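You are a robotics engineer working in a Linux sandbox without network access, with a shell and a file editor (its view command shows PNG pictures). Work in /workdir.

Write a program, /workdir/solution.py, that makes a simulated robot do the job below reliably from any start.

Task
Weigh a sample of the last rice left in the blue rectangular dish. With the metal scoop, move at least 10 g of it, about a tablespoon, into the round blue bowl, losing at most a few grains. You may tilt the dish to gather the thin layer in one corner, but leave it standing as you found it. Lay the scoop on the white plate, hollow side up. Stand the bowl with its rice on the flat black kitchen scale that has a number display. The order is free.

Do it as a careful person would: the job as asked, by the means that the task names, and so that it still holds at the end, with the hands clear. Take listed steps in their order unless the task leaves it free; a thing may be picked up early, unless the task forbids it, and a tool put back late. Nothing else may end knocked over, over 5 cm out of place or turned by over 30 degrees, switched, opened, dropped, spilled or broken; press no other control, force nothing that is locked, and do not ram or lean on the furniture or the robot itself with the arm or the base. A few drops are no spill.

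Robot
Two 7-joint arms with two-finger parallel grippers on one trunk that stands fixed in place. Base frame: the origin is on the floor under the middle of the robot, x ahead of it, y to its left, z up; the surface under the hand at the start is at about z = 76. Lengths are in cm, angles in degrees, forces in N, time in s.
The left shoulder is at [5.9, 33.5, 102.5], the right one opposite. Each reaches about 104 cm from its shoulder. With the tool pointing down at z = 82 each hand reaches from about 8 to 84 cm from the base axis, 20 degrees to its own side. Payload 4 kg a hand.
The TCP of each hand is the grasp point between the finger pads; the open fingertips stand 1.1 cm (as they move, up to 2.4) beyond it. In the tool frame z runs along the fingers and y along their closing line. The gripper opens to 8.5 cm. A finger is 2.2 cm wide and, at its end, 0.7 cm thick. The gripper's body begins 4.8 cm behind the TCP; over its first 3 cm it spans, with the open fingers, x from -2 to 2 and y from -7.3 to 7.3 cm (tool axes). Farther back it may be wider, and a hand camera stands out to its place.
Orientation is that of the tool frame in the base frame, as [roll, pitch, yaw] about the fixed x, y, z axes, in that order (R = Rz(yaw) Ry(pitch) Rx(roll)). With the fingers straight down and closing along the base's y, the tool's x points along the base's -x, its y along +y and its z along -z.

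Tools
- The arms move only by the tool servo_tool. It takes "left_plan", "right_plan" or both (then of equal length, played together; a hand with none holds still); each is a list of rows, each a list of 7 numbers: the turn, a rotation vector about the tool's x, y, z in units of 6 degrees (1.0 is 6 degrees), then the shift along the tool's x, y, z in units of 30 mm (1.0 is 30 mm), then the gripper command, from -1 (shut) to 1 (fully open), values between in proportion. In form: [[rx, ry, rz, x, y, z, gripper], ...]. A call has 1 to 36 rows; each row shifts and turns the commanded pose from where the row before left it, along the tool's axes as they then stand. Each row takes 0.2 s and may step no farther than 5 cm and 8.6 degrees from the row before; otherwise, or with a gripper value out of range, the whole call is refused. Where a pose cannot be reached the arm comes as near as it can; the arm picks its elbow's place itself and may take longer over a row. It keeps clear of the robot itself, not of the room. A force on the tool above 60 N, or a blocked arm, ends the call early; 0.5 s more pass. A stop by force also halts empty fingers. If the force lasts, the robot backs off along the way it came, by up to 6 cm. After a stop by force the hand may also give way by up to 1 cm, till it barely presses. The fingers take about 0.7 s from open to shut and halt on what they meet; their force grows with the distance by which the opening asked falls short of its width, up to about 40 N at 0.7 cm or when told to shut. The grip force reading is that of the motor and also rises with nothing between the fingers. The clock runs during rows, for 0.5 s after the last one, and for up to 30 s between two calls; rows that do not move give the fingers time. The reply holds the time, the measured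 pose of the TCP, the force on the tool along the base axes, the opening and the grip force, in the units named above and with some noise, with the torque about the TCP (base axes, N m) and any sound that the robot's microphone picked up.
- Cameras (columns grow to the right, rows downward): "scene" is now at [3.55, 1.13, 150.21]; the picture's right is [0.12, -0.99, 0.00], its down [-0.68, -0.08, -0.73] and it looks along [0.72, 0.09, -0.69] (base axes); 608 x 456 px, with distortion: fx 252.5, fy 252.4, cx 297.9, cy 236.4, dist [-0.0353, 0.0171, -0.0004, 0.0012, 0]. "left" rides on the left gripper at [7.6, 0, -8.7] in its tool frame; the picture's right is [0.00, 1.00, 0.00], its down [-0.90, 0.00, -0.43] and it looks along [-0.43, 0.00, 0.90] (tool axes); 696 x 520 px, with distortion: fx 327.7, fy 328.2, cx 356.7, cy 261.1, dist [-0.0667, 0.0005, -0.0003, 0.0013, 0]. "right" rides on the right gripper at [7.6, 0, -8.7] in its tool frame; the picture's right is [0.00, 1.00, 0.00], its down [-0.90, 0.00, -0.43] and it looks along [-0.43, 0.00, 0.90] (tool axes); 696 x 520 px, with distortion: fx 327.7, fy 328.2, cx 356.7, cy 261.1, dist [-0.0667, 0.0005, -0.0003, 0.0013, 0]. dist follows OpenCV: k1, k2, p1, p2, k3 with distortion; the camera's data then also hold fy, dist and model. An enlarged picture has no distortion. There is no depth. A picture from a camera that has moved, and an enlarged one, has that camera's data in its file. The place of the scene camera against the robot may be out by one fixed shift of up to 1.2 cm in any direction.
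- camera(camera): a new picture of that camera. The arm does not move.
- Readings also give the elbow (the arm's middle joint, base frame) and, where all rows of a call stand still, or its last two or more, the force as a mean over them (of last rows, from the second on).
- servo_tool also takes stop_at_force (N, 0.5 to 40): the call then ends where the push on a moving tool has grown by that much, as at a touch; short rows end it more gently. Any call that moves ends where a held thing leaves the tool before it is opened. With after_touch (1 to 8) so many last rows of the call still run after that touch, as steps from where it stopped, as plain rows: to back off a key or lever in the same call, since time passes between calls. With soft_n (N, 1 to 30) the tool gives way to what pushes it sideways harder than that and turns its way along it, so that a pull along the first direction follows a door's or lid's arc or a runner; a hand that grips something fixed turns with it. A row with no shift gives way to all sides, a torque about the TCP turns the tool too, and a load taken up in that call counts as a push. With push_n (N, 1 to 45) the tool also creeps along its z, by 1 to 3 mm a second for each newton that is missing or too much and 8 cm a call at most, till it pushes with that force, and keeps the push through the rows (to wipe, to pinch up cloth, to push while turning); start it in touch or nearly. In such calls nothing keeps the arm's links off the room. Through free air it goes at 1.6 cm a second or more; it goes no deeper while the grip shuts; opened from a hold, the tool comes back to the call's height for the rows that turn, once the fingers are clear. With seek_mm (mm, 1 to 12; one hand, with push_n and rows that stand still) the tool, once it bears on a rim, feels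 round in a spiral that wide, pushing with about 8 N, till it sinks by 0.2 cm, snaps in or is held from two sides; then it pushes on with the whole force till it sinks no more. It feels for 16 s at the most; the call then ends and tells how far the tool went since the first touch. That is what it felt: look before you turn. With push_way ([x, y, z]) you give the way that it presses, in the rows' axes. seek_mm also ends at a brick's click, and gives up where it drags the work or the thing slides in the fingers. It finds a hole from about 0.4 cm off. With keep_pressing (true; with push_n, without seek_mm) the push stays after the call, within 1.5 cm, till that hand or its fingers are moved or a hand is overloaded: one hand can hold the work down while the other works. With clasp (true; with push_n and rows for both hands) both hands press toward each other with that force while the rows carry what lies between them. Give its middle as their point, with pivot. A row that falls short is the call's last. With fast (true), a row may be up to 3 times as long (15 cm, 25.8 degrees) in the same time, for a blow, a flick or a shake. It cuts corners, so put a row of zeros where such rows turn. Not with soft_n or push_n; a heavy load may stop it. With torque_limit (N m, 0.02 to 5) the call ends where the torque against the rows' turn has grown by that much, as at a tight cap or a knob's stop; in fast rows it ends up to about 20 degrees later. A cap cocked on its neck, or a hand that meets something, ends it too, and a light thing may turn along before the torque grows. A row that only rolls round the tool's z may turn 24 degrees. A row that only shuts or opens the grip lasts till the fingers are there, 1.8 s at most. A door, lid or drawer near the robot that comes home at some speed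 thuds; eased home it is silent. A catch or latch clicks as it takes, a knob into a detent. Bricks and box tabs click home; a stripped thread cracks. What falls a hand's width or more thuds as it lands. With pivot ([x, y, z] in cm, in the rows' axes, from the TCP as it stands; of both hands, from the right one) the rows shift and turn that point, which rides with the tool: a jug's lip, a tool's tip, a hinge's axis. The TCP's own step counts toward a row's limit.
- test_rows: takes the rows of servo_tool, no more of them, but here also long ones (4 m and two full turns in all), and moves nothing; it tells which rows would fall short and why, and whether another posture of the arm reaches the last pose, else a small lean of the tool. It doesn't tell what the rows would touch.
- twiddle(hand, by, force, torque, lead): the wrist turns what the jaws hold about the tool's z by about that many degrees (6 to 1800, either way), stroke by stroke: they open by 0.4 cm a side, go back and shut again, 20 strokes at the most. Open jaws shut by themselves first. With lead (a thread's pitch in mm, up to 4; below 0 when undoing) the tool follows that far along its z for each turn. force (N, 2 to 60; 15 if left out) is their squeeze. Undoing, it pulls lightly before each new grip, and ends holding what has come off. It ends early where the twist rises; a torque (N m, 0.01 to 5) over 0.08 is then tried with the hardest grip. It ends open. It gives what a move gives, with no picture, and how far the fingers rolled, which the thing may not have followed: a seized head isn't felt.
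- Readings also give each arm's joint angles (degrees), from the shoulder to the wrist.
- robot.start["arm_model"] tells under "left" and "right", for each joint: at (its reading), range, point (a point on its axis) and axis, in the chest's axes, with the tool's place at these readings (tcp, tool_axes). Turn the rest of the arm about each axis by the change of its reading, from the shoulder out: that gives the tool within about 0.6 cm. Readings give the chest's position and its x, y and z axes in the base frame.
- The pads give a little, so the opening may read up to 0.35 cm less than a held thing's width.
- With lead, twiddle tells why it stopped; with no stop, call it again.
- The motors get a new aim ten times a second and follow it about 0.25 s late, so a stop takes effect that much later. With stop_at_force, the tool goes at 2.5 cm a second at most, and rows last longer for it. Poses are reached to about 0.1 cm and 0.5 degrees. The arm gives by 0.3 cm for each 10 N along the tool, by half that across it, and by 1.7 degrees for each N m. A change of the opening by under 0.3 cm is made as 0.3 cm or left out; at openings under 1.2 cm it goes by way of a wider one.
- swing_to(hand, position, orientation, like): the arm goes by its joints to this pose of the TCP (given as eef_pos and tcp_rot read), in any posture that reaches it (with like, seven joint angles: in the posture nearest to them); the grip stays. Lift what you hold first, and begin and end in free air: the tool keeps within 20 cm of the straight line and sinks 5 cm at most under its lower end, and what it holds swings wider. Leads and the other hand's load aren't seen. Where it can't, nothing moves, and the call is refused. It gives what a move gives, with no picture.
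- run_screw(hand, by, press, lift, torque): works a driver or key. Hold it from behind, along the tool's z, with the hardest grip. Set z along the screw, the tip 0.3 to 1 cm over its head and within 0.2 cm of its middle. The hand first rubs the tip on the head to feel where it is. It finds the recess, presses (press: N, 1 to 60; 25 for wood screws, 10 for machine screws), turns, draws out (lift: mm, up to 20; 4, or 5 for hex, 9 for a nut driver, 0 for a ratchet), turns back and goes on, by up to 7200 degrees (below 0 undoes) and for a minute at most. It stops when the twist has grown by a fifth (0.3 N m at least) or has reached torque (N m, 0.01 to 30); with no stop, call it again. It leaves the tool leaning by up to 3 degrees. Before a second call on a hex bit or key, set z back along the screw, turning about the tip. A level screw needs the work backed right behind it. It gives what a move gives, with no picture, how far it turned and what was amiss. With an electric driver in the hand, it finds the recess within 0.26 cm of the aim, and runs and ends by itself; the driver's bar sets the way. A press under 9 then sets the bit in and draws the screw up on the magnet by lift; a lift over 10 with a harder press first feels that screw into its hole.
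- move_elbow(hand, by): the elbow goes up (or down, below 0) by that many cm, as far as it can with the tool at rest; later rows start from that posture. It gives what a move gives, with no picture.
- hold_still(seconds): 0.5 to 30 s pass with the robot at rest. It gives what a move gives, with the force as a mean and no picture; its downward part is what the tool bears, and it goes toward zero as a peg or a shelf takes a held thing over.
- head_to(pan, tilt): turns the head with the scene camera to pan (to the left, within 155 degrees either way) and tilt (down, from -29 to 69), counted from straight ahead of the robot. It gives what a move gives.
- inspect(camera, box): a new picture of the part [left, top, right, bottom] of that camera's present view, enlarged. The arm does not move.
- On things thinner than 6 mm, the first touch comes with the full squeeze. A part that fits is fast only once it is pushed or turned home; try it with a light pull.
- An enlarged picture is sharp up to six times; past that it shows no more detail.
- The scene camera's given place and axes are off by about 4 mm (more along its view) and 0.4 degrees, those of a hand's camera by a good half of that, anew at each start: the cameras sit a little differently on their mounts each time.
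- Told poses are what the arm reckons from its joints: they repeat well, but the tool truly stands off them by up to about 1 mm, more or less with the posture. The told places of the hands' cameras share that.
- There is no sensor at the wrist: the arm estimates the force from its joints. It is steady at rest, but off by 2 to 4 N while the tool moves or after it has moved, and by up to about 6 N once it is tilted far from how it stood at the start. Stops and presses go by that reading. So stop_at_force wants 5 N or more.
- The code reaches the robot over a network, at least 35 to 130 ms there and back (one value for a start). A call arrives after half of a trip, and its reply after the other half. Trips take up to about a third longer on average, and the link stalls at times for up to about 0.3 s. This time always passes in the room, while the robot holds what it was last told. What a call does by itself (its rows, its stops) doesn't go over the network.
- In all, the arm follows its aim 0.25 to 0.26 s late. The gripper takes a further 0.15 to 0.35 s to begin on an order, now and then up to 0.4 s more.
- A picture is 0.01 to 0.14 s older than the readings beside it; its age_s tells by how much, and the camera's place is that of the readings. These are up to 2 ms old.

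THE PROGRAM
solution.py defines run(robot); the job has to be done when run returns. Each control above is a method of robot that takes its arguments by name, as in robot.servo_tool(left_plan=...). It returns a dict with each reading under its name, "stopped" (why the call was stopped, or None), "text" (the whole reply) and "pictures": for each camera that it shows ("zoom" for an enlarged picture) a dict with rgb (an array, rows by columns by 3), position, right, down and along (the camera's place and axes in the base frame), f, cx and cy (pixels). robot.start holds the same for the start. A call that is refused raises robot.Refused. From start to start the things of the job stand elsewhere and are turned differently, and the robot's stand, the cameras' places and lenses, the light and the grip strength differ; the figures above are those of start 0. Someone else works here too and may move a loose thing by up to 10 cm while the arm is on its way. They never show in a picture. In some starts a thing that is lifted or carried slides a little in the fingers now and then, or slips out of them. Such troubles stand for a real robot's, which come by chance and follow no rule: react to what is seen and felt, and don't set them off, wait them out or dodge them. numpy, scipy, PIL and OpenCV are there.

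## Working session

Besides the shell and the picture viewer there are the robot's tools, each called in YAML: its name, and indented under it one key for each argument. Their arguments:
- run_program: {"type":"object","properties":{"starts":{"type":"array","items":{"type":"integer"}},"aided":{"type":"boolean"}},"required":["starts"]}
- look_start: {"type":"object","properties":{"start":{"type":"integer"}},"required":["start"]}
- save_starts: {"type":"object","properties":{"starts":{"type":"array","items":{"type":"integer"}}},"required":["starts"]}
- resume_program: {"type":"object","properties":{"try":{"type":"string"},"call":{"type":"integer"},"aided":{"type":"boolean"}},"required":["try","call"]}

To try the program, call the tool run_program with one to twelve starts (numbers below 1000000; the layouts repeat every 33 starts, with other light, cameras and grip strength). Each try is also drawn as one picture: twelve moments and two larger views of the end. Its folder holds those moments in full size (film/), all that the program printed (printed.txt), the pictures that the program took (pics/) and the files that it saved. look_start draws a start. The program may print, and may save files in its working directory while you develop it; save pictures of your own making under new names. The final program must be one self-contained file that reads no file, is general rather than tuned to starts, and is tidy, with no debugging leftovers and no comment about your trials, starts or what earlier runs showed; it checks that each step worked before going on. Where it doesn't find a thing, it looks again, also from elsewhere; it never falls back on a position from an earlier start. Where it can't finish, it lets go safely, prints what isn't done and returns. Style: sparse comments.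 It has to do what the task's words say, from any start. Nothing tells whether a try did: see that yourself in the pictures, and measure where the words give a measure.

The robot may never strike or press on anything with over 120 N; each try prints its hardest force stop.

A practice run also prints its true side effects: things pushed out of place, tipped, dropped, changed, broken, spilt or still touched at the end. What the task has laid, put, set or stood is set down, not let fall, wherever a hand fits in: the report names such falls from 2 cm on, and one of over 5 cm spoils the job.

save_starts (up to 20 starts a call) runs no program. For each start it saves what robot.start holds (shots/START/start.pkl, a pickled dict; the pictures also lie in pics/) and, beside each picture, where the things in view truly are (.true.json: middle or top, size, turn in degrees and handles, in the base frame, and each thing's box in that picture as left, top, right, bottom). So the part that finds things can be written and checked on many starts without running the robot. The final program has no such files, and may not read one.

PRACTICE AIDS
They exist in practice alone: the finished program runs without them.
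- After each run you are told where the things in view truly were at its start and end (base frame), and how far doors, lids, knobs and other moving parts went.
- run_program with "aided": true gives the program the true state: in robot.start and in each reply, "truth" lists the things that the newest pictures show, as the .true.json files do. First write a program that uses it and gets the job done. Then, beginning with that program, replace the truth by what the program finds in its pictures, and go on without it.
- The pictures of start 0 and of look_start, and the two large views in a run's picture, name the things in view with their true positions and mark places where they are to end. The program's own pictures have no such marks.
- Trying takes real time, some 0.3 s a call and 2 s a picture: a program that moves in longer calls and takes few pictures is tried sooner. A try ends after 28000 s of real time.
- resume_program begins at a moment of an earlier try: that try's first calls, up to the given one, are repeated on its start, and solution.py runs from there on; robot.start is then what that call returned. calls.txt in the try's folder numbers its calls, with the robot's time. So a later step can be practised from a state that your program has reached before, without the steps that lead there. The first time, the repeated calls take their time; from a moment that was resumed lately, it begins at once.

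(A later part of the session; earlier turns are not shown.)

```bash
cd /workdir; python3 -c "
import json,pickle
for i in range(40):
    T={}
    for c in ['scene','left','right']:
        for t in json.load(open(f'shots/{i}/pics/000_{c}.true.json'))['things']: T[t['name']]=t
    s=pickle.load(open(f'shots/{i}/start.pkl','rb'))
    print('==',i,s['left_eef_pos'],s['right_eef_pos'],s['chest position'],s['head pan, tilt'])
    for n in ['flour scoop','oven dish','cereal bowl','side plate','kitchen scale']:
        t=T.get(n)
        print('   ',n,t and (t['centre'],t['size'],t['yaw'],t.get('handles','')))
    print('     others:',[(n,t['centre'][:2]) for n,t in T.items() if 'size' in t and 'centre' in t and n not in ['flour scoop','oven dish','cereal bowl','side plate','kitchen scale']])
" | cut -c1-260
```

```text
== 0 [48.77, 24.03, 103.13] [51.64, -16.96, 99.41] [-0.0, -0.02, 102.47] [7.0, 43.3]
    flour scoop ([61.8, 31.4, 78.1], [21.9, 7.5, 4.1], -165.0, [[55.5, 29.6, 78.5]])
    oven dish ([59.0, 7.0, 79.0], [26.0, 18.0, 6.0], 90.0, [[59.0, -5.2, 81.6], [59.0, 19.2, 81.6]])
    cereal bowl ([55.5, -20.1, 79.4], [15.0, 14.8, 6.8], 74.0, '')
    side plate ([62.5, 54.8, 77.0], [20.0, 19.7, 2.0], -80.0, '')
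    kitchen scale ([64.8, -41.0, 76.9], [17.0, 22.0, 1.8], -90.0, '')
     others: [('sandwich press', [84.4, -7.0]), ('slow cooker lid', [89.1, 41.0]), ('rice tub', [84.8, -41.0])]
== 1 [49.73, 21.89, 103.32] [42.98, -16.32, 105.82] [-0.01, 0.0, 102.48] [9.3, 47.7]
    flour scoop ([65.0, 30.8, 78.1], [21.9, 7.5, 4.1], 2.0, [[71.5, 31.1, 78.5]])
    oven dish ([59.0, 12.0, 79.0], [26.0, 18.0, 6.0], 90.0, [[59.0, -0.2, 81.6], [59.0, 24.2, 81.6]])
    cereal bowl ([53.8, -12.1, 79.4], [15.0, 14.8, 6.8], 1.0, '')
    side plate ([60.5, 54.4, 77.0], [20.0, 19.7, 2.0], -17.0, '')
    kitchen scale ([64.8, -36.0, 76.9], [17.0, 22.0, 1.8], -90.0, '')
     others: []
== 2 [47.8, 25.83, 107.11] [44.39, -11.96, 107.13] [0.01, 0.01, 102.49] [7.4, 52.6]
    flour scoop ([63.1, 33.6, 78.1], [21.9, 7.5, 4.1], -69.0, [[65.6, 27.5, 78.5]])
    oven dish ([59.0, 7.0, 79.0], [26.0, 18.0, 6.0], 90.0, [[59.0, -5.2, 81.6], [59.0, 19.2, 81.6]])
    cereal bowl ([55.1, -21.6, 79.4], [15.0, 14.8, 6.8], 167.0, '')
    side plate ([63.2, 58.3, 77.0], [20.0, 19.7, 2.0], 86.0, '')
    kitchen scale None
     others: []
== 3 [49.65, 22.07, 103.5] [47.07, -27.04, 100.32] [-0.01, -0.01, 102.49] [6.6, 58.2]
    flour scoop ([60.0, 22.0, 78.1], [21.9, 7.5, 4.1], 180.0, [[53.5, 21.9, 78.5]])
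    oven dish ([59.0, 2.0, 79.0], [26.0, 18.0, 6.0], 90.0, [[59.0, -10.2, 81.6], [59.0, 14.2, 81.6]])
    cereal bowl ([60.0, -23.0, 79.4], [15.0, 14.8, 6.8], -87.0, '')
    side plate ([58.9, 45.7, 77.0], [20.0, 19.7, 2.0], -168.0, '')
    kitchen scale ([64.8, -46.0, 76.9], [17.0, 22.0, 1.8], -90.0, '')
     others: [('slow cooker lid', [89.1, 36.0]), ('sandwich press', [84.4, -12.0])]
== 4 [44.79, 60.04, 108.67] [45.48, -29.82, 108.52] [-0.01, -0.0, 102.48] [-0.2, 49.2]
    flour scoop ([70.0, 17.0, 78.1], [21.9, 7.5, 4.1], -180.0, [[63.4, 16.9, 78.5]])
    oven dish ([67.1, -4.4, 79.0], [26.0, 18.0, 6.0], 82.0, [[65.5, -16.5, 81.6], [68.8, 7.7, 81.6]])
    cereal bowl ([66.0, -31.7, 79.4], [15.0, 14.8, 6.8], 9.0, '')
    side plate ([74.1, 37.8, 77.0], [20.0, 19.7, 2.0], 92.0, '')
    kitchen scale None
     others: []
== 5 [48.89, 23.82, 104.61] [50.22, -20.78, 100.46] [0.0, 0.0, 102.47] [8.2, 41.0]
    flour scoop ([63.8, 29.3, 78.1], [21.9, 7.5, 4.1], 25.0, [[69.7, 32.2, 78.5]])
    oven dish ([59.0, 7.0, 79.0], [26.0, 18.0, 6.0], 90.0, [[59.0, -5.2, 81.6], [59.0, 19.2, 81.6]])
    cereal bowl ([61.8, -22.2, 79.4], [15.0, 14.8, 6.8], -175.0, '')
    side plate ([60.2, 56.0, 77.0], [20.0, 19.7, 2.0], 50.0, '')
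    kitchen scale ([64.8, -41.0, 76.9], [17.0, 22.0, 1.8], -90.0, '')
     others: [('sandwich press', [84.4, -7.0]), ('rice tub', [84.8, -41.0]), ('slow cooker lid', [89.1, 41.0])]
== 6 [48.84, 23.84, 99.96] [50.19, -20.95, 103.81] [-0.0, 0.0, 102.47] [4.8, 53.6]
    flour scoop ([60.0, 27.0, 78.1], [21.9, 7.5, 4.1], -180.0, [[53.4, 26.9, 78.5]])
    oven dish ([59.0, 7.0, 79.0], [26.0, 18.0, 6.0], 90.0, [[59.0, -5.2, 81.6], [59.0, 19.2, 81.6]])
    cereal bowl ([60.9, -23.0, 79.4], [15.0, 14.8, 6.8], 84.0, '')
    side plate ([64.5, 45.2, 77.0], [20.0, 19.7, 2.0], -5.0, '')
    kitchen scale ([64.8, -41.0, 76.9], [17.0, 22.0, 1.8], -90.0, '')
     others: [('sandwich press', [84.4, -7.0]), ('slow cooker lid', [89.1, 41.0])]
== 7 [48.7, 24.15, 106.52] [50.15, -20.96, 102.81] [-0.01, 0.01, 102.48] [6.0, 55.0]
    flour scoop ([60.0, 22.0, 78.1], [21.9, 7.5, 4.1], -180.0, [[53.4, 21.9, 78.5]])
    oven dish ([59.0, 2.0, 79.0], [26.0, 18.0, 6.0], 90.0, [[59.0, -10.2, 81.6], [59.0, 14.2, 81.6]])
    cereal bowl ([53.1, -20.6, 79.4], [15.0, 14.8, 6.8], 180.0, '')
    side plate ([58.9, 53.0, 77.0], [20.0, 19.7, 2.0], 168.0, '')
    kitchen scale ([64.8, -46.0, 76.9], [17.0, 22.0, 1.8], -90.0, '')
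     others: [('sandwich press', [84.4, -12.0]), ('slow cooker lid', [89.1, 36.0])]
== 8 [47.04, 27.16, 103.97] [44.52, -11.6, 105.41] [0.01, -0.01, 102.49] [10.4, 55.7]
    flour scoop ([60.0, 32.0, 78.1], [21.9, 7.5, 4.1], 180.0, [[53.5, 31.9, 78.5]])
    oven dish ([59.0, 12.0, 79.0], [26.0, 18.0, 6.0], 90.0, [[59.0, -0.2, 81.6], [59.0, 24.2, 81.6]])
    cereal bowl ([54.5, -13.9, 79.4], [15.0, 14.8, 6.8], -18.0, '')
    side plate ([58.4, 57.0, 77.0], [20.0, 19.7, 2.0], 57.0, '')
    kitchen scale ([64.8, -36.0, 76.9], [17.0, 22.0, 1.8], -90.0, '')
     others: []
== 9 [47.98, 25.52, 107.62] [43.64, -14.5, 106.24] [0.02, -0.02, 102.48] [6.2, 46.3]
    flour scoop ([55.6, 28.5, 78.1], [21.9, 7.5, 4.1], -178.0, [[49.1, 28.1, 78.5]])
    oven dish ([59.0, 7.0, 79.0], [26.0, 18.0, 6.0], 90.0, [[59.0, -5.2, 81.6], [59.0, 19.2, 81.6]])
    cereal bowl ([55.8, -19.8, 79.4], [15.0, 14.8, 6.8], -86.0, '')
    side plate ([62.0, 49.1, 77.0], [20.0, 19.7, 2.0], -142.0, '')
    kitchen scale ([64.8, -41.0, 76.9], [17.0, 22.0, 1.8], -90.0, '')
     others: []
== 10 [48.19, 25.15, 99.61] [43.64, -14.76, 105.22] [0.01, 0.01, 102.48] [6.9, 63.0]
    flour scoop ([60.0, 27.0, 78.1], [21.9, 7.5, 4.1], -180.0, [[53.4, 26.9, 78.5]])
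    oven dish ([59.3, 4.7, 79.0], [26.0, 18.0, 6.0], 83.0, [[57.9, -7.4, 81.6], [60.7, 16.8, 81.6]])
    cereal bowl ([53.6, -18.7, 79.4], [15.0, 14.8, 6.8], 90.0, '')
    side plate ([55.4, 46.8, 77.0], [20.0, 19.7, 2.0], -99.0, '')
    kitchen scale ([64.8, -41.0, 76.9], [17.0, 22.0, 1.8], -90.0, '')
     others: [('slow cooker lid', [89.1, 41.0])]
== 11 [43.45, 14.85, 106.31] [49.49, -22.49, 105.87] [0.01, 0.02, 102.47] [7.5, 49.1]
    flour scoop ([60.0, 27.0, 78.1], [21.9, 7.5, 4.1], -180.0, [[53.4, 26.9, 78.5]])
    oven dish ([59.0, 7.0, 79.0], [26.0, 18.0, 6.0], 90.0, [[59.0, -5.2, 81.6], [59.0, 19.2, 81.6]])
    cereal bowl ([58.4, -18.0, 79.4], [15.0, 14.8, 6.8], 122.0, '')
    side plate ([59.9, 52.6, 77.0], [20.0, 19.7, 2.0], -38.0, '')
    kitchen scale ([64.8, -41.0, 76.9], [17.0, 22.0, 1.8], -90.0, '')
     others: []
== 12 [47.72, 26.08, 104.72] [44.55, -11.35, 103.78] [-0.0, -0.01, 102.47] [6.3, 44.2]
    flour scoop ([60.0, 32.0, 78.1], [21.9, 7.5, 4.1], 180.0, [[53.5, 31.9, 78.5]])
    oven dish ([59.0, 12.0, 79.0], [26.0, 18.0, 6.0], 90.0, [[59.0, -0.2, 81.6], [59.0, 24.2, 81.6]])
    cereal bowl ([54.7, -14.5, 79.4], [15.0, 14.8, 6.8], -140.0, '')
    side plate ([57.1, 51.8, 77.0], [20.0, 19.7, 2.0], 97.0, '')
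    kitchen scale ([64.8, -36.0, 76.9], [17.0, 22.0, 1.8], -90.0, '')
     others: []
== 13 [43.22, 15.68, 106.08] [50.4, -20.47, 103.43] [0.01, -0.01, 102.49] [10.5, 59.9]
    flour scoop ([60.0, 27.0, 78.1], [21.9, 7.5, 4.1], -180.0, [[53.4, 26.9, 78.5]])
    oven dish ([59.0, 7.0, 79.0], [26.0, 18.0, 6.0], 90.0, [[59.0, -5.2, 81.6], [59.0, 19.2, 81.6]])
    cereal bowl ([58.6, -19.6, 79.4], [15.0, 14.8, 6.8], 52.0, '')
    side plate ([60.4, 55.6, 77.0], [20.0, 19.7, 2.0], -8.0, '')
    kitchen scale ([64.8, -41.0, 76.9], [17.0, 22.0, 1.8], -90.0, '')
     others: [('sandwich press', [84.4, -7.0])]
== 14 [43.46, 15.06, 106.53] [48.3, -24.97, 100.98] [0.0, -0.0, 102.49] [7.0, 40.4]
    flour scoop ([60.0, 27.0, 78.1], [21.9, 7.5, 4.1], 180.0, [[53.5, 26.9, 78.5]])
    oven dish ([59.0, 7.0, 79.0], [26.0, 18.0, 6.0], 90.0, [[59.0, -5.2, 81.6], [59.0, 19.2, 81.6]])
    cereal bowl ([57.9, -21.9, 79.4], [15.0, 14.8, 6.8], 3.0, '')
    side plate ([57.2, 52.7, 77.0], [20.0, 19.7, 2.0], 29.0, '')
    kitchen scale ([64.8, -41.0, 76.9], [17.0, 22.0, 1.8], -90.0, '')
     others: [('rice tub', [84.8, -41.0])]
== 15 [49.11, 23.33, 104.91] [45.34, -7.65, 103.88] [0.02, 0.01, 102.48] [14.4, 57.9]
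    flour scoop ([64.2, 42.2, 78.1], [21.9, 7.5, 4.1], -175.0, [[57.7, 41.5, 78.5]])
    oven dish ([59.0, 12.0, 79.0], [26.0, 18.0, 6.0], 90.0, [[59.0, -0.2, 81.6], [59.0, 24.2, 81.6]])
    cereal bowl ([60.5, -15.3, 79.4], [15.0, 14.8, 6.8], -162.0, '')
    side plate ([59.5, 66.4, 77.0], [20.0, 19.7, 2.0], 79.0, '')
    kitchen scale ([64.8, -36.0, 76.9], [17.0, 22.0, 1.8], -90.0, '')
     others: []
== 16 [50.05, 21.16, 99.06] [50.08, -21.27, 97.78] [-0.01, 0.01, 102.45] [-1.8, 54.7]
    flour scoop ([60.0, 22.0, 78.1], [21.9, 7.5, 4.1], 180.0, [[53.5, 21.9, 78.5]])
    oven dish ([59.0, 2.0, 79.0], [26.0, 18.0, 6.0], 90.0, [[59.0, -10.2, 81.6], [59.0, 14.2, 81.6]])
    cereal bowl ([58.0, -24.0, 79.4], [15.0, 14.8, 6.8], 90.0, '')
    side plate ([58.0, 41.0, 77.0], [20.0, 19.7, 2.0], -176.0, '')
    kitchen scale ([64.8, -46.0, 76.9], [17.0, 22.0, 1.8], -90.0, '')
     others: [('sandwich press', [84.4, -12.0]), ('slow cooker lid', [89.1, 36.0]), ('slow cooker', [89.1, 36.0])]
== 17 [43.15, 15.81, 107.75] [48.64, -24.21, 106.37] [0.01, 0.0, 102.47] [10.5, 47.7]
    flour scoop ([66.5, 24.2, 78.1], [21.9, 7.5, 4.1], 175.0, [[60.0, 24.7, 78.5]])
    oven dish ([61.0, -1.2, 79.0], [26.0, 18.0, 6.0], 95.0, [[62.0, -13.3, 81.6], [60.0, 11.0, 81.6]])
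    cereal bowl ([65.5, -26.5, 79.4], [15.0, 14.8, 6.8], 173.0, '')
    side plate ([66.2, 45.2, 77.0], [20.0, 19.7, 2.0], -18.0, '')
    kitchen scale ([69.8, -46.0, 76.9], [17.0, 22.0, 1.8], -90.0, '')
     others: []
== 18 [54.4, 31.31, 100.37] [52.53, -13.83, 100.79] [0.01, -0.02, 102.5] [15.0, 54.3]
    flour scoop ([62.0, 33.5, 78.1], [21.9, 7.5, 4.1], -13.0, [[68.4, 32.2, 78.5]])
    oven dish ([59.0, 12.0, 79.0], [26.0, 18.0, 6.0], 90.0, [[59.0, -0.2, 81.6], [59.0, 24.2, 81.6]])
    cereal bowl ([55.7, -14.2, 79.4], [15.0, 14.8, 6.8], 17.0, '')
    side plate ([58.1, 54.9, 77.0], [20.0, 19.7, 2.0], 60.0, '')
    kitchen scale ([64.8, -36.0, 76.9], [17.0, 22.0, 1.8], -90.0, '')
     others: [('slow cooker lid', [89.1, 46.0]), ('sandwich press', [84.4, -2.0]), ('slow cooker', [89.1, 46.0]), ('rice tub', [84.8, -36.0])]
== 19 [49.79, 21.8, 99.55] [49.21, -23.11, 104.16] [-0.0, 0.0, 102.47] [5.4, 54.2]
    flour scoop ([60.0, 27.0, 78.1], [21.9, 7.5, 4.1], -180.0, [[53.4, 26.9, 78.5]])
    oven dish ([59.0, 7.0, 79.0], [26.0, 18.0, 6.0], 90.0, [[59.0, -5.2, 81.6], [59.0, 19.2, 81.6]])
    cereal bowl ([56.3, -20.6, 79.4], [15.0, 14.8, 6.8], -176.0, '')
    side plate ([61.7, 46.5, 77.0], [20.0, 19.7, 2.0], -69.0, '')
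    kitchen scale ([64.8, -41.0, 76.9], [17.0, 22.0, 1.8], -90.0, '')
     others: [('slow cooker lid', [89.1, 41.0])]
== 20 [50.74, 19.58, 102.92] [51.48, -17.41, 103.28] [0.02, -0.01, 102.49] [1.5, 53.4]
    flour scoop ([61.3, 29.0, 78.1], [21.9, 7.5, 4.1], -176.0, [[54.8, 28.4, 78.5]])
    oven dish ([59.0, 7.0, 79.0], [26.0, 18.0, 6.0], 90.0, [[59.0, -5.2, 81.6], [59.0, 19.2, 81.6]])
    cereal bowl ([57.7, -22.4, 79.4], [15.0, 14.8, 6.8], -80.0, '')
    side plate ([63.0, 45.6, 77.0], [20.0, 19.7, 2.0], 7.0, '')
    kitchen scale ([64.8, -41.0, 76.9], [17.0, 22.0, 1.8], -90.0, '')
     others: [('sandwich press', [84.4, -7.0]), ('slow cooker lid', [89.1, 41.0])]
== 21 [54.16, 30.63, 99.75] [51.61, -16.98, 98.52] [0.0, 0.0, 102.48] [9.7, 49.2]
    flour scoop ([60.0, 27.0, 78.1], [21.9, 7.5, 4.1], -180.0, [[53.4, 26.9, 78.5]])
    oven dish ([59.0, 7.0, 79.0], [26.0, 18.0, 6.0], 90.0, [[59.0, -5.2, 81.6], [59.0, 19.2, 81.6]])
    cereal bowl ([54.3, -20.6, 79.4], [15.0, 14.8, 6.8], -30.0, '')
    side plate ([57.7, 57.9, 77.0], [20.0, 19.7, 2.0], 20.0, '')
    kitchen scale ([64.8, -41.0, 76.9], [17.0, 22.0, 1.8], -90.0, '')
     others: [('slow cooker lid', [89.1, 41.0]), ('sandwich press', [84.4, -7.0]), ('slow cooker', [89.1, 41.0]), ('rice tub', [84.8, -41.0])]
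== 22 [49.82, 21.65, 105.38] [50.78, -19.4, 99.72] [-0.01, 0.02, 102.49] [11.1, 39.4]
    flour scoop ([60.0, 32.0, 78.1], [21.9, 7.5, 4.1], 180.0, [[53.5, 31.9, 78.5]])
    oven dish ([59.0, 12.0, 79.0], [26.0, 18.0, 6.0], 90.0, [[59.0, -0.2, 81.6], [59.0, 24.2, 81.6]])
    cereal bowl ([60.7, -12.9, 79.4], [15.0, 14.8, 6.8], 14.0, '')
    side plate ([63.8, 57.9, 77.0], [20.0, 19.7, 2.0], 167.0, '')
    kitchen scale ([64.8, -36.0, 76.9], [17.0, 22.0, 1.8], -90.0, '')
     others: [('rice tub', [84.8, -36.0]), ('sandwich press', [84.4, -2.0])]
== 23 [51.8, 16.32, 99.7] [49.53, -22.36, 101.6] [0.01, 0.0, 102.48] [4.7, 43.5]
    flour scoop ([60.0, 22.0, 78.1], [21.9, 7.5, 4.1], -180.0, [[53.4, 21.9, 78.5]])
    oven dish ([59.0, 2.0, 79.0], [26.0, 18.0, 6.0], 90.0, [[59.0, -10.2, 81.6], [59.0, 14.2, 81.6]])
    cereal bowl ([53.9, -23.3, 79.4], [15.0, 14.8, 6.8], 1.0, '')
    side plate ([65.1, 53.3, 77.0], [20.0, 19.7, 2.0], -1.0, '')
    kitchen scale ([64.8, -46.0, 76.9], [17.0, 22.0, 1.8], -90.0, '')
     others: [('sandwich press', [84.4, -12.0]), ('slow cooker lid', [89.1, 36.0])]
== 24 [55.52, 29.18, 97.94] [44.86, -10.12, 107.48] [0.01, -0.0, 102.48] [16.1, 41.2]
    flour scoop ([56.8, 38.4, 78.1], [21.9, 7.5, 4.1], 21.0, [[62.8, 40.9, 78.5]])
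    oven dish ([59.0, 12.0, 79.0], [26.0, 18.0, 6.0], 90.0, [[59.0, -0.2, 81.6], [59.0, 24.2, 81.6]])
    cereal bowl ([56.2, -12.9, 79.4], [15.0, 14.8, 6.8], -77.0, '')
    side plate ([57.3, 61.8, 77.0], [20.0, 19.7, 2.0], 52.0, '')
    kitchen scale ([64.8, -36.0, 76.9], [17.0, 22.0, 1.8], -90.0, '')
     others: [('slow cooker lid', [89.1, 46.0]), ('slow cooker', [89.1, 46.0])]
== 25 [55.16, 29.71, 98.64] [42.54, -17.47, 107.57] [-0.02, 0.01, 102.48] [11.8, 60.5]
    flour scoop ([60.0, 32.0, 78.1], [21.9, 7.5, 4.1], -180.0, [[53.4, 31.9, 78.5]])
    oven dish ([59.0, 12.0, 79.0], [26.0, 18.0, 6.0], 90.0, [[59.0, -0.2, 81.6], [59.0, 24.2, 81.6]])
    cereal bowl ([58.0, -17.4, 79.4], [15.0, 14.8, 6.8], 175.0, '')
    side plate ([58.5, 51.8, 77.0], [20.0, 19.7, 2.0], 52.0, '')
    kitchen scale ([64.8, -36.0, 76.9], [17.0, 22.0, 1.8], -90.0, '')
     others: [('slow cooker lid', [89.1, 46.0]), ('slow cooker', [89.1, 46.0])]
== 26 [46.55, 28.11, 105.99] [44.17, -12.95, 106.34] [0.01, -0.01, 102.49] [9.8, 40.5]
    flour scoop ([60.0, 32.0, 78.1], [21.9, 7.5, 4.1], -180.0, [[53.4, 31.9, 78.5]])
    oven dish ([59.0, 12.0, 79.0], [26.0, 18.0, 6.0], 90.0, [[59.0, -0.2, 81.6], [59.0, 24.2, 81.6]])
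    cereal bowl ([58.0, -14.0, 79.4], [15.0, 14.8, 6.8], 90.0, '')
    side plate ([62.9, 52.4, 77.0], [20.0, 19.7, 2.0], 15.0, '')
    kitchen scale ([64.8, -36.0, 76.9], [17.0, 22.0, 1.8], -90.0, '')
     others: []
== 27 [51.29, 18.01, 103.86] [46.62, -27.99, 107.98] [-0.0, -0.0, 102.46] [6.3, 57.7]
    flour scoop ([65.0, 22.0, 78.1], [21.9, 7.5, 4.1], -180.0, [[58.4, 21.9, 78.5]])
    oven dish ([64.0, 2.0, 79.0], [26.0, 18.0, 6.0], 90.0, [[64.0, -10.2, 81.6], [64.0, 14.2, 81.6]])
    cereal bowl ([65.1, -27.4, 79.4], [15.0, 14.8, 6.8], -91.0, '')
    side plate ([65.8, 44.8, 77.0], [20.0, 19.7, 2.0], 128.0, '')
    kitchen scale ([69.8, -46.0, 76.9], [17.0, 22.0, 1.8], -90.0, '')
     others: []
== 28 [50.47, 20.23, 101.04] [50.44, -20.2, 97.91] [0.0, 0.01, 102.49] [6.3, 58.0]
    flour scoop ([60.0, 22.0, 78.1], [21.9, 7.5, 4.1], 180.0, [[53.5, 21.9, 78.5]])
    oven dish ([59.0, 2.0, 79.0], [26.0, 18.0, 6.0], 90.0, [[59.0, -10.2, 81.6], [59.0, 14.2, 81.6]])
    cereal bowl ([53.6, -21.9, 79.4], [15.0, 14.8, 6.8], 99.0, '')
    side plate ([61.1, 51.3, 77.0], [20.0, 19.7, 2.0], -25.0, '')
    kitchen scale ([64.8, -46.0, 76.9], [17.0, 22.0, 1.8], -90.0, '')
     others: [('sandwich press', [84.4, -12.0]), ('slow cooker lid', [89.1, 36.0])]
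== 29 [43.39, 15.17, 107.56] [50.37, -20.41, 98.07] [-0.0, -0.01, 102.48] [12.1, 40.7]
    flour scoop ([60.0, 27.0, 78.1], [21.9, 7.5, 4.1], 180.0, [[53.5, 26.9, 78.5]])
    oven dish ([59.0, 7.0, 79.0], [26.0, 18.0, 6.0], 90.0, [[59.0, -5.2, 81.6], [59.0, 19.2, 81.6]])
    cereal bowl ([57.8, -22.9, 79.4], [15.0, 14.8, 6.8], 0.0, '')
    side plate ([59.3, 57.2, 77.0], [20.0, 19.7, 2.0], -37.0, '')
    kitchen scale ([64.8, -41.0, 76.9], [17.0, 22.0, 1.8], -90.0, '')
     others: [('sandwich press', [84.4, -7.0]), ('rice tub', [84.8, -41.0])]
== 30 [52.25, 15.25, 102.38] [51.21, -29.01, 98.95] [-0.01, -0.0, 102.49] [4.1, 54.1]
    flour scoop ([65.8, 26.4, 78.1], [21.9, 7.5, 4.1], 172.0, [[59.3, 27.1, 78.5]])
    oven dish ([64.0, 2.0, 79.0], [26.0, 18.0, 6.0], 90.0, [[64.0, -10.2, 81.6], [64.0, 14.2, 81.6]])
    cereal bowl ([62.9, -22.9, 79.4], [15.0, 14.8, 6.8], 88.0, '')
    side plate ([70.3, 46.1, 77.0], [20.0, 19.7, 2.0], 177.0, '')
    kitchen scale ([69.8, -46.0, 76.9], [17.0, 22.0, 1.8], -90.0, '')
     others: []
== 31 [55.69, 28.87, 98.18] [43.48, -14.95, 108.06] [0.02, -0.02, 102.5] [6.2, 40.3]
    flour scoop ([61.3, 36.1, 78.1], [21.9, 7.5, 4.1], 56.0, [[64.8, 41.6, 78.5]])
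    oven dish ([59.0, 7.0, 79.0], [26.0, 18.0, 6.0], 90.0, [[59.0, -5.2, 81.6], [59.0, 19.2, 81.6]])
    cereal bowl ([53.6, -16.3, 79.4], [15.0, 14.8, 6.8], -168.0, '')
    side plate ([57.8, 59.8, 77.0], [20.0, 19.7, 2.0], -1.0, '')
    kitchen scale None
     others: [('slow cooker lid', [89.1, 41.0]), ('slow cooker', [89.1, 41.0])]
== 32 [48.74, 24.04, 103.22] [50.62, -19.7, 104.8] [0.01, 0.02, 102.47] [4.5, 46.4]
    flour scoop ([59.1, 22.1, 78.1], [21.9, 7.5, 4.1], 11.0, [[65.5, 23.4, 78.5]])
    oven dish ([59.0, 2.0, 79.0], [26.0, 18.0, 6.0], 90.0, [[59.0, -10.2, 81.6], [59.0, 14.2, 81.6]])
    cereal bowl ([62.0, -19.7, 79.4], [15.0, 14.8, 6.8], 0.0, '')
    side plate ([59.1, 52.7, 77.0], [20.0, 19.7, 2.0], -125.0, '')
    kitchen scale ([64.8, -46.0, 76.9], [17.0, 22.0, 1.8], -90.0, '')
     others: [('sandwich press', [84.4, -12.0]), ('slow cooker lid', [89.1, 36.0])]
== 33 [43.09, 16.0, 107.8] [51.55, -17.36, 98.68] [-0.02, 0.01, 102.48] [11.3, 52.2]
    flour scoop ([61.8, 31.4, 78.1], [21.9, 7.5, 4.1], -165.0, [[55.5, 29.6, 78.5]])
    oven dish ([59.0, 7.0, 79.0], [26.0, 18.0, 6.0], 90.0, [[59.0, -5.2, 81.6], [59.0, 19.2, 81.6]])
    cereal bowl ([55.5, -20.1, 79.4], [15.0, 14.8, 6.8], 74.0, '')
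    side plate ([62.5, 54.8, 77.0], [20.0, 19.7, 2.0], -80.0, '')
    kitchen scale ([64.8, -41.0, 76.9], [17.0, 22.0, 1.8], -90.0, '')
     others: [('sandwich press', [84.4, -7.0]), ('rice tub', [84.8, -41.0])]
== 34 [47.84, 25.74, 104.59] [50.37, -20.39, 104.92] [0.01, -0.01, 102.46] [7.0, 51.0]
    flour scoop ([65.0, 30.8, 78.1], [21.9, 7.5, 4.1], 2.0, [[71.5, 31.1, 78.5]])
    oven dish ([59.0, 12.0, 79.0], [26.0, 18.0, 6.0], 90.0, [[59.0, -0.2, 81.6], [59.0, 24.2, 81.6]])
    cereal bowl ([53.8, -12.1, 79.4], [15.0, 14.8, 6.8], 1.0, '')
    side plate ([60.5, 54.4, 77.0], [20.0, 19.7, 2.0], -17.0, '')
    kitchen scale ([64.8, -36.0, 76.9], [17.0, 22.0, 1.8], -90.0, '')
     others: [('rice tub', [84.8, -36.0])]
== 35 [47.54, 26.34, 105.97] [50.67, -19.46, 99.64] [-0.01, -0.0, 102.47] [5.0, 58.0]
    flour scoop ([63.1, 33.6, 78.1], [21.9, 7.5, 4.1], -69.0, [[65.6, 27.5, 78.5]])
    oven dish ([59.0, 7.0, 79.0], [26.0, 18.0, 6.0], 90.0, [[59.0, -5.2, 81.6], [59.0, 19.2, 81.6]])
    cereal bowl ([55.1, -21.6, 79.4], [15.0, 14.8, 6.8], 167.0, '')
    side plate ([63.2, 58.3, 77.0], [20.0, 19.7, 2.0], 86.0, '')
    kitchen scale ([64.8, -41.0, 76.9], [17.0, 22.0, 1.8], -90.0, '')
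     others: [('sandwich press', [84.4, -7.0]), ('rice tub', [84.8, -41.0])]
== 36 [43.05, 16.06, 107.71] [48.9, -23.77, 99.98] [-0.01, 0.01, 102.48] [4.1, 46.0]
    flour scoop ([60.0, 22.0, 78.1], [21.9, 7.5, 4.1], -180.0, [[53.4, 21.9, 78.5]])
    oven dish ([59.0, 2.0, 79.0], [26.0, 18.0, 6.0], 90.0, [[59.0, -10.2, 81.6], [59.0, 14.2, 81.6]])
    cereal bowl ([60.0, -23.0, 79.4], [15.0, 14.8, 6.8], -87.0, '')
    side plate ([58.9, 45.7, 77.0], [20.0, 19.7, 2.0], -168.0, '')
    kitchen scale ([64.8, -46.0, 76.9], [17.0, 22.0, 1.8], -90.0, '')
     others: [('sandwich press', [84.4, -12.0])]
== 37 [44.77, 10.53, 107.44] [54.27, -31.57, 99.11] [-0.01, 0.0, 102.49] [-0.5, 55.2]
    flour scoop ([70.0, 17.0, 78.1], [21.9, 7.5, 4.1], -180.0, [[63.4, 16.9, 78.5]])
    oven dish ([67.1, -4.4, 79.0], [26.0, 18.0, 6.0], 82.0, [[65.5, -16.5, 81.6], [68.8, 7.7, 81.6]])
    cereal bowl ([66.0, -31.7, 79.4], [15.0, 14.8, 6.8], 9.0, '')
    side plate ([74.1, 37.8, 77.0], [20.0, 19.7, 2.0], 92.0, '')
    kitchen scale ([74.8, -51.0, 76.9], [17.0, 22.0, 1.8], -90.0, '')
     others: []
== 38 [49.95, 21.49, 101.84] [49.44, -22.35, 100.31] [0.02, 0.0, 102.46] [13.2, 60.5]
    flour scoop ([63.8, 29.3, 78.1], [21.9, 7.5, 4.1], 25.0, [[69.7, 32.2, 78.5]])
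    oven dish ([59.0, 7.0, 79.0], [26.0, 18.0, 6.0], 90.0, [[59.0, -5.2, 81.6], [59.0, 19.2, 81.6]])
    cereal bowl ([61.8, -22.2, 79.4], [15.0, 14.8, 6.8], -175.0, '')
    side plate ([60.2, 56.0, 77.0], [20.0, 19.7, 2.0], 50.0, '')
    kitchen scale ([64.8, -41.0, 76.9], [17.0, 22.0, 1.8], -90.0, '')
     others: [('sandwich press', [84.4, -7.0]), ('rice tub', [84.8, -41.0]), ('slow cooker lid', [89.1, 41.0])]
== 39 [48.55, 24.23, 100.92] [50.81, -19.23, 105.27] [0.01, -0.01, 102.48] [1.8, 55.0]
    flour scoop ([60.0, 27.0, 78.1], [21.9, 7.5, 4.1], -180.0, [[53.4, 26.9, 78.5]])
    oven dish ([59.0, 7.0, 79.0], [26.0, 18.0, 6.0], 90.0, [[59.0, -5.2, 81.6], [59.0, 19.2, 81.6]])
    cereal bowl ([60.9, -23.0, 79.4], [15.0, 14.8, 6.8], 84.0, '')
    side plate ([64.5, 45.2, 77.0], [20.0, 19.7, 2.0], -5.0, '')
    kitchen scale ([64.8, -41.0, 76.9], [17.0, 22.0, 1.8], -90.0, '')
     others: [('sandwich press', [84.4, -7.0]), ('slow cooker lid', [89.1, 41.0])]
```

```bash
cd /workdir; mkdir -p v; python3 -c "
from PIL import Image, ImageDraw
for k in range(3):
    M=Image.new('RGB',(608*3,300*4))
    for j in range(12):
        i=k*12+j
        im=Image.open(f'shots/{i}/pics/000_scene.png').crop((0,80,608,380))
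        ImageDraw.Draw(im).text((5,5),str(i),fill=(255,0,0))
        M.paste(im,(608*(j%3),300*(j//3)))
    M.save(f'v/m{k}.png')
"; python3 -c "
import importlib
for m in ['mujoco','numba','torch','skimage','sklearn','matplotlib','scipy','cv2','numpy']:
    try: print(m, importlib.import_module(m).__version__)
    except Exception as e: print(m,'no')
"; which gcc g++
```

```text
mujoco 3.10.0
numba no
torch no
skimage no
sklearn no
matplotlib no
scipy 1.16.1
cv2 4.12.0
numpy 2.3.5which: no gcc in (/usr/local/sbin:/usr/local/bin:/usr/sbin:/usr/bin:/sbin:/bin)
which: no g++ in (/usr/local/sbin:/usr/local/bin:/usr/sbin:/usr/bin:/sbin:/bin)
```

View /workdir/v/m0.png

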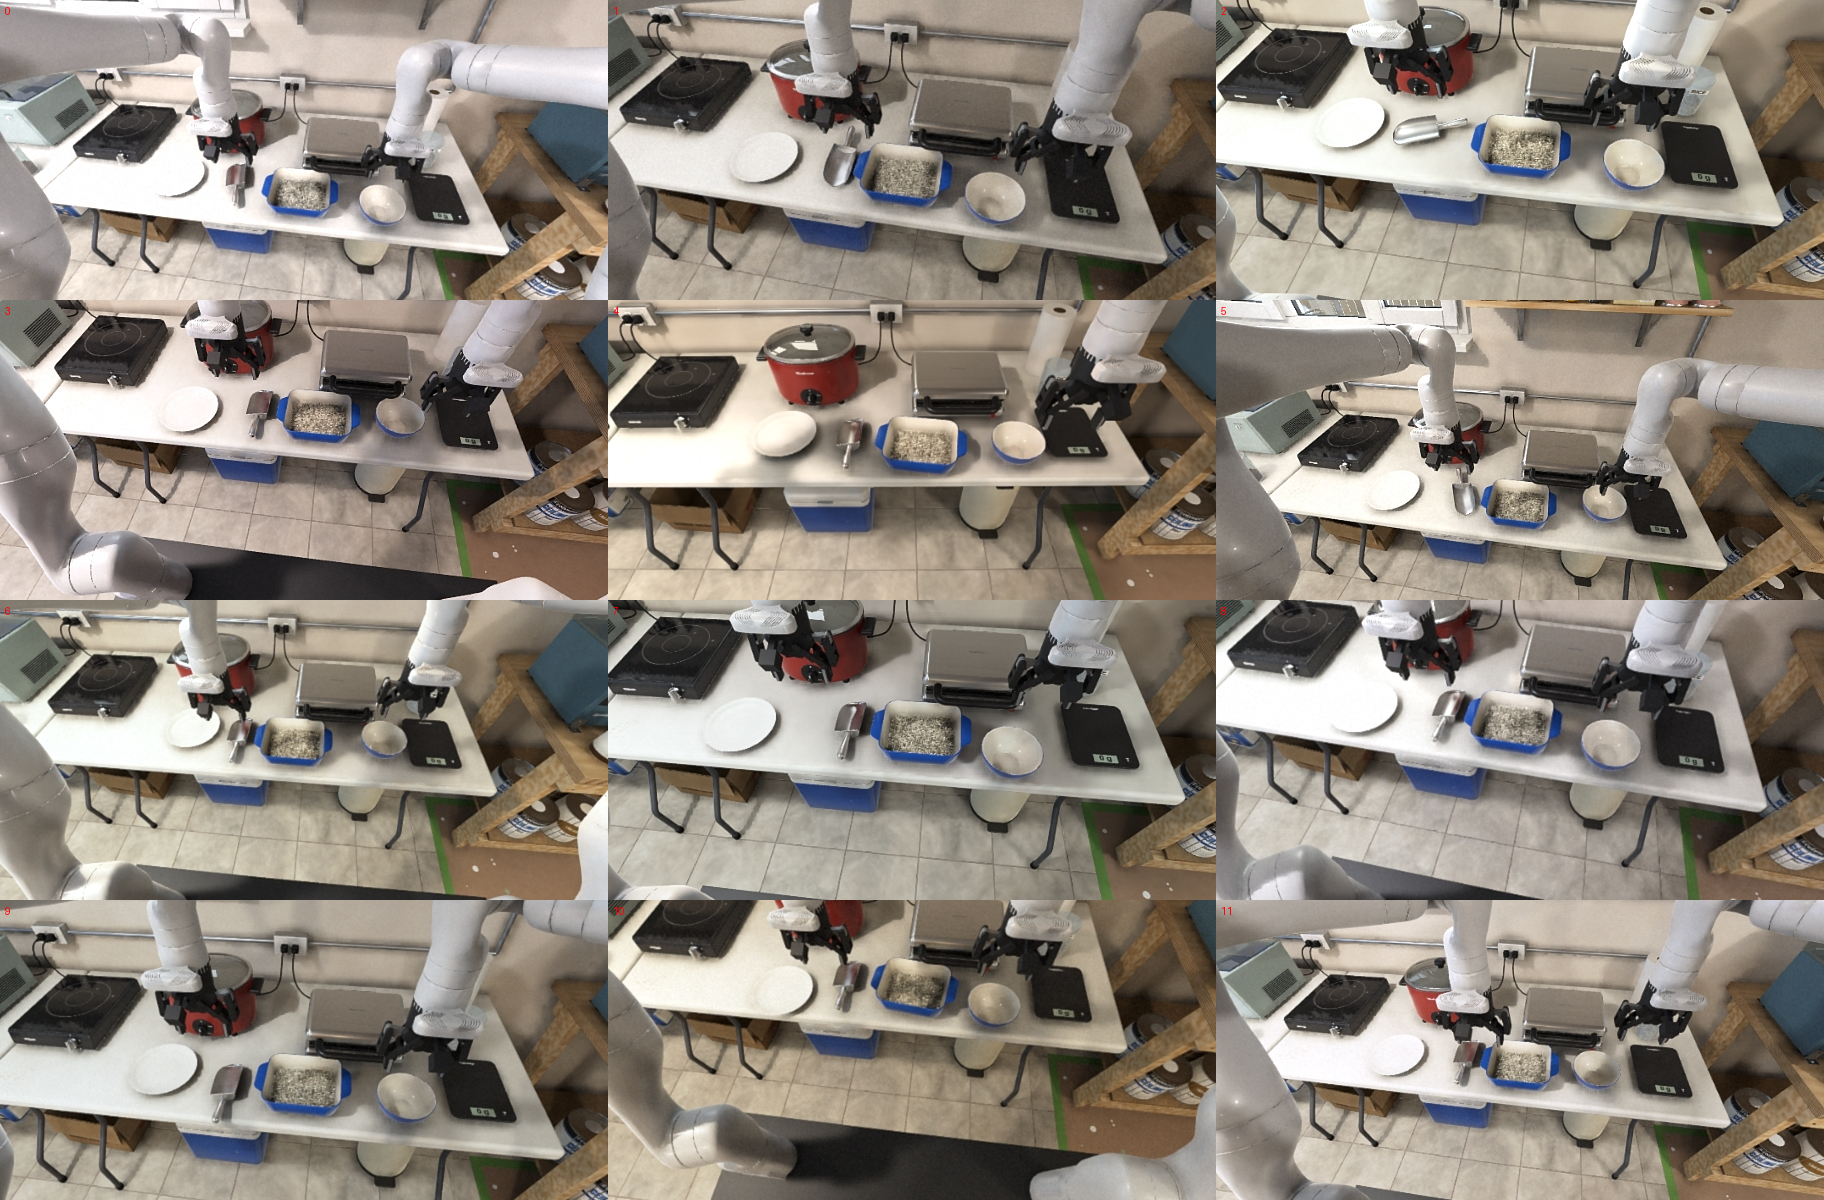

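View /workdir/v/m1.png

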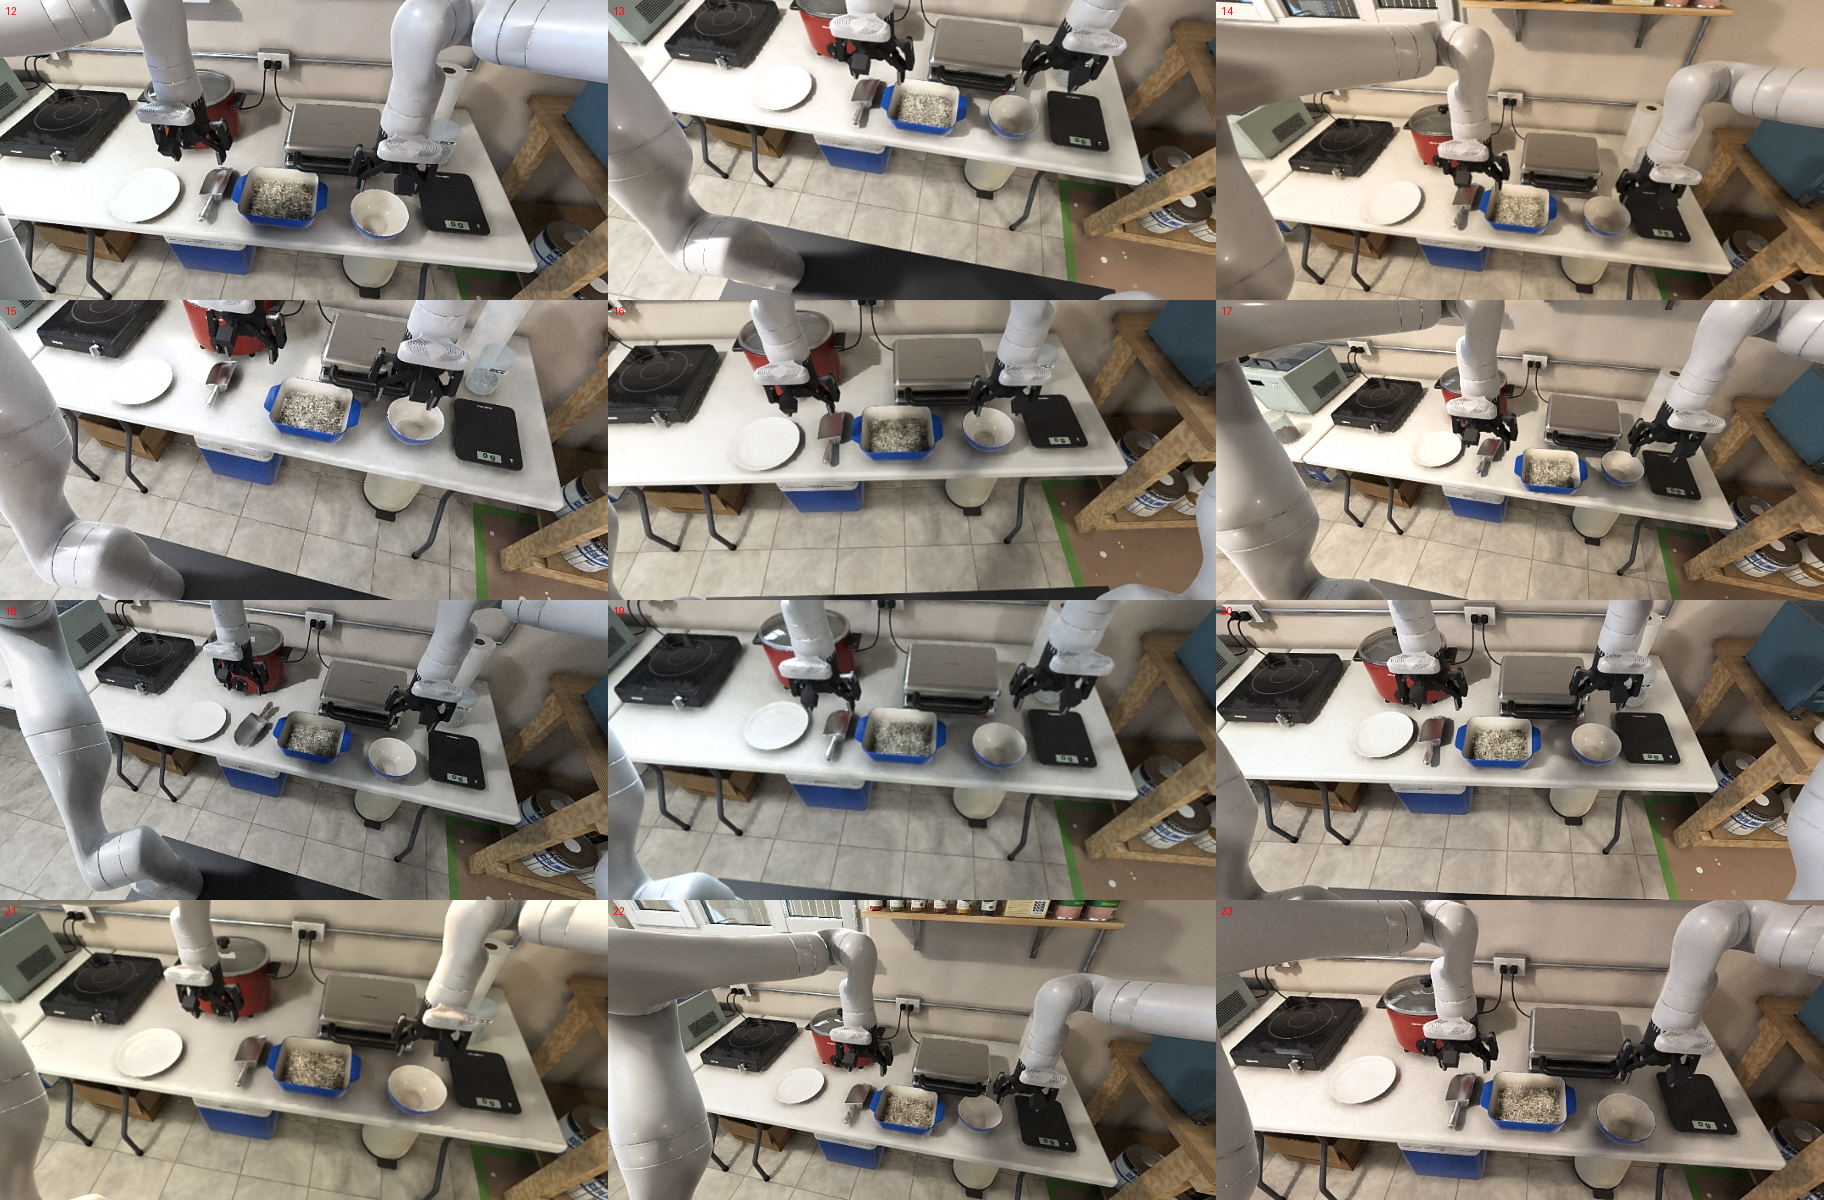

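```bash
cd /workdir; cat > lib0.py <<'EOF'
import numpy as np, pickle, time
from scipy.spatial.transform import Rotation as Rot
def pose(r, hand):
    T=np.eye(4); T[:3,:3]=Rot.from_euler('xyz',r[hand+'_tcp_rot'],degrees=True).as_matrix(); T[:3,3]=r[hand+'_eef_pos']; return T
def mk(R,p):
    T=np.eye(4); T[:3,:3]=R; T[:3,3]=p; return T
def rot(ax,deg): 
    v=np.eye(3)['xyz'.index(ax)] if isinstance(ax,str) else np.asarray(ax,float)/np.linalg.norm(ax)
    return Rot.from_rotvec(v*np.radians(deg)).as_matrix()
DOWN=np.diag([-1.,1,-1])
def between(A,B,cm=4.0,deg=8.0):
    rv=Rot.from_matrix(A[:3,:3].T@B[:3,:3]).as_rotvec()
    n=max(1,int(np.ceil(max(np.linalg.norm(B[:3,3]-A[:3,3])/cm,np.degrees(np.linalg.norm(rv))/deg))))
    return [mk(A[:3,:3]@Rot.from_rotvec(rv*k/n).as_matrix(),A[:3,3]+(B[:3,3]-A[:3,3])*k/n) for k in range(1,n+1)]
def rows(A,path,g):
    out=[]
    for B in path:
        D=np.linalg.inv(A)@B
        out.append([float(x) for x in (*(np.degrees(Rot.from_matrix(D[:3,:3]).as_rotvec())/6),*(D[:3,3]/3),g)]); A=B
    return out
class Bot:
    def __init__(s,robot):
        s.robot=robot; s.r=robot.start; s.g={'left':1.,'right':1.}; s.n=0; s.log=[]
    def pose(s,h): return pose(s.r,h)
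    def go(s,h,*targets,cm=4.0,deg=8.0,g=None,**kw):
        if g is not None: s.g[h]=g
        A=s.pose(h); path=[]; C=A
        for B in targets: path+=between(C,B,cm,deg); C=B
        R=rows(A,path,s.g[h])
        while R:
            t=time.time()
            s.r=s.robot.servo_tool(**{h+'_plan':R[:36]},**kw); R=R[36:]
            E=np.linalg.inv(C)@s.pose(h)
            print('go',h,np.round(s.pose(h)[:3,3],2),'err',np.round(E[:3,3],2),round(np.degrees(Rot.from_matrix(E[:3,:3]).magnitude()),1),'F',s.r[h+'_ft_force'],'open',s.r[h+'_opening'],s.r['stopped'],list(s.r.get('pictures',{})),'t',s.r['clock'],'real %.1f'%(time.time()-t))
            if s.r['stopped']: break
        return s.r
    def grip(s,h,g):
        s.g[h]=g; s.r=s.robot.servo_tool(**{h+'_plan':[[0,0,0,0,0,0,g]]}); print('grip',h,s.r[h+'_opening'],s.r[h+'_gripper_force'],s.r['stopped']); return s.r
    def save(s,r,name):
        pickle.dump({k:v for k,v in r.items()},open(f'{name}.pkl','wb'))
    def cam(s,c,name,box=None):
        r=s.robot.camera(camera=c) if box is None else s.robot.inspect(camera=c,box=box)
        s.save(r,name); return r
CAMP=np.array([7.6,0,-8.7]); CAMA=np.array([-0.43,0,0.9]);CAMA/=np.linalg.norm(CAMA)
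def aim(R,target,dist):
    return mk(R,np.array(target)-R@(CAMP+CAMA*dist))
def truth(r):
    t=r['truth']; t=t['things'] if isinstance(t,dict) else t
    return {x['name']:x for x in t}
EOF
cat > body.py <<'EOF'
def run(robot):
    b=Bot(robot); T=truth(robot.start)
    sc=np.array(T['flour scoop']['centre']); di=np.array(T['oven dish']['centre']); bo=np.array(T['cereal bowl']['centre']); pl=np.array(T['side plate']['centre'])
    b.go('right',mk(DOWN,[45,-40,108]))
    print(b.r['text'])
    top=rot('y',25.5)@DOWN
    b.go('left',aim(top,sc,26)); b.cam('left','sc_top'); b.cam('left','sc_topz',[230,100,490,420])
    b.go('left',aim(top,di,30)); b.cam('left','di_top'); b.cam('left','di_topz',[200,140,520,380]); b.cam('left','di_topzz',[300,220,420,310])
    b.go('left',aim(top,pl,30)); b.cam('left','pl_top')
    b.go('left',aim(rot('y',-45)@DOWN,sc,30)); b.cam('left','sc_back')
    b.go('left',aim(rot('y',-45)@DOWN,di,34)); b.cam('left','di_front')
    b.go('left',mk(DOWN,[45,45,105]))
    b.go('left',aim(rot('z',-90)@rot('y',-35)@DOWN,sc,30)); b.cam('left','sc_side');b.cam('left','sc_sidez',[180,160,530,360])
    b.go('right',aim(top,bo,28)); b.cam('right','bo_top')
    b.go('right',aim(rot('y',-50)@DOWN,bo,30)); b.cam('right','bo_front')
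    b.cam('scene','scene')
EOF
cat lib0.py body.py > solution.py
```

```text
(no output)
```

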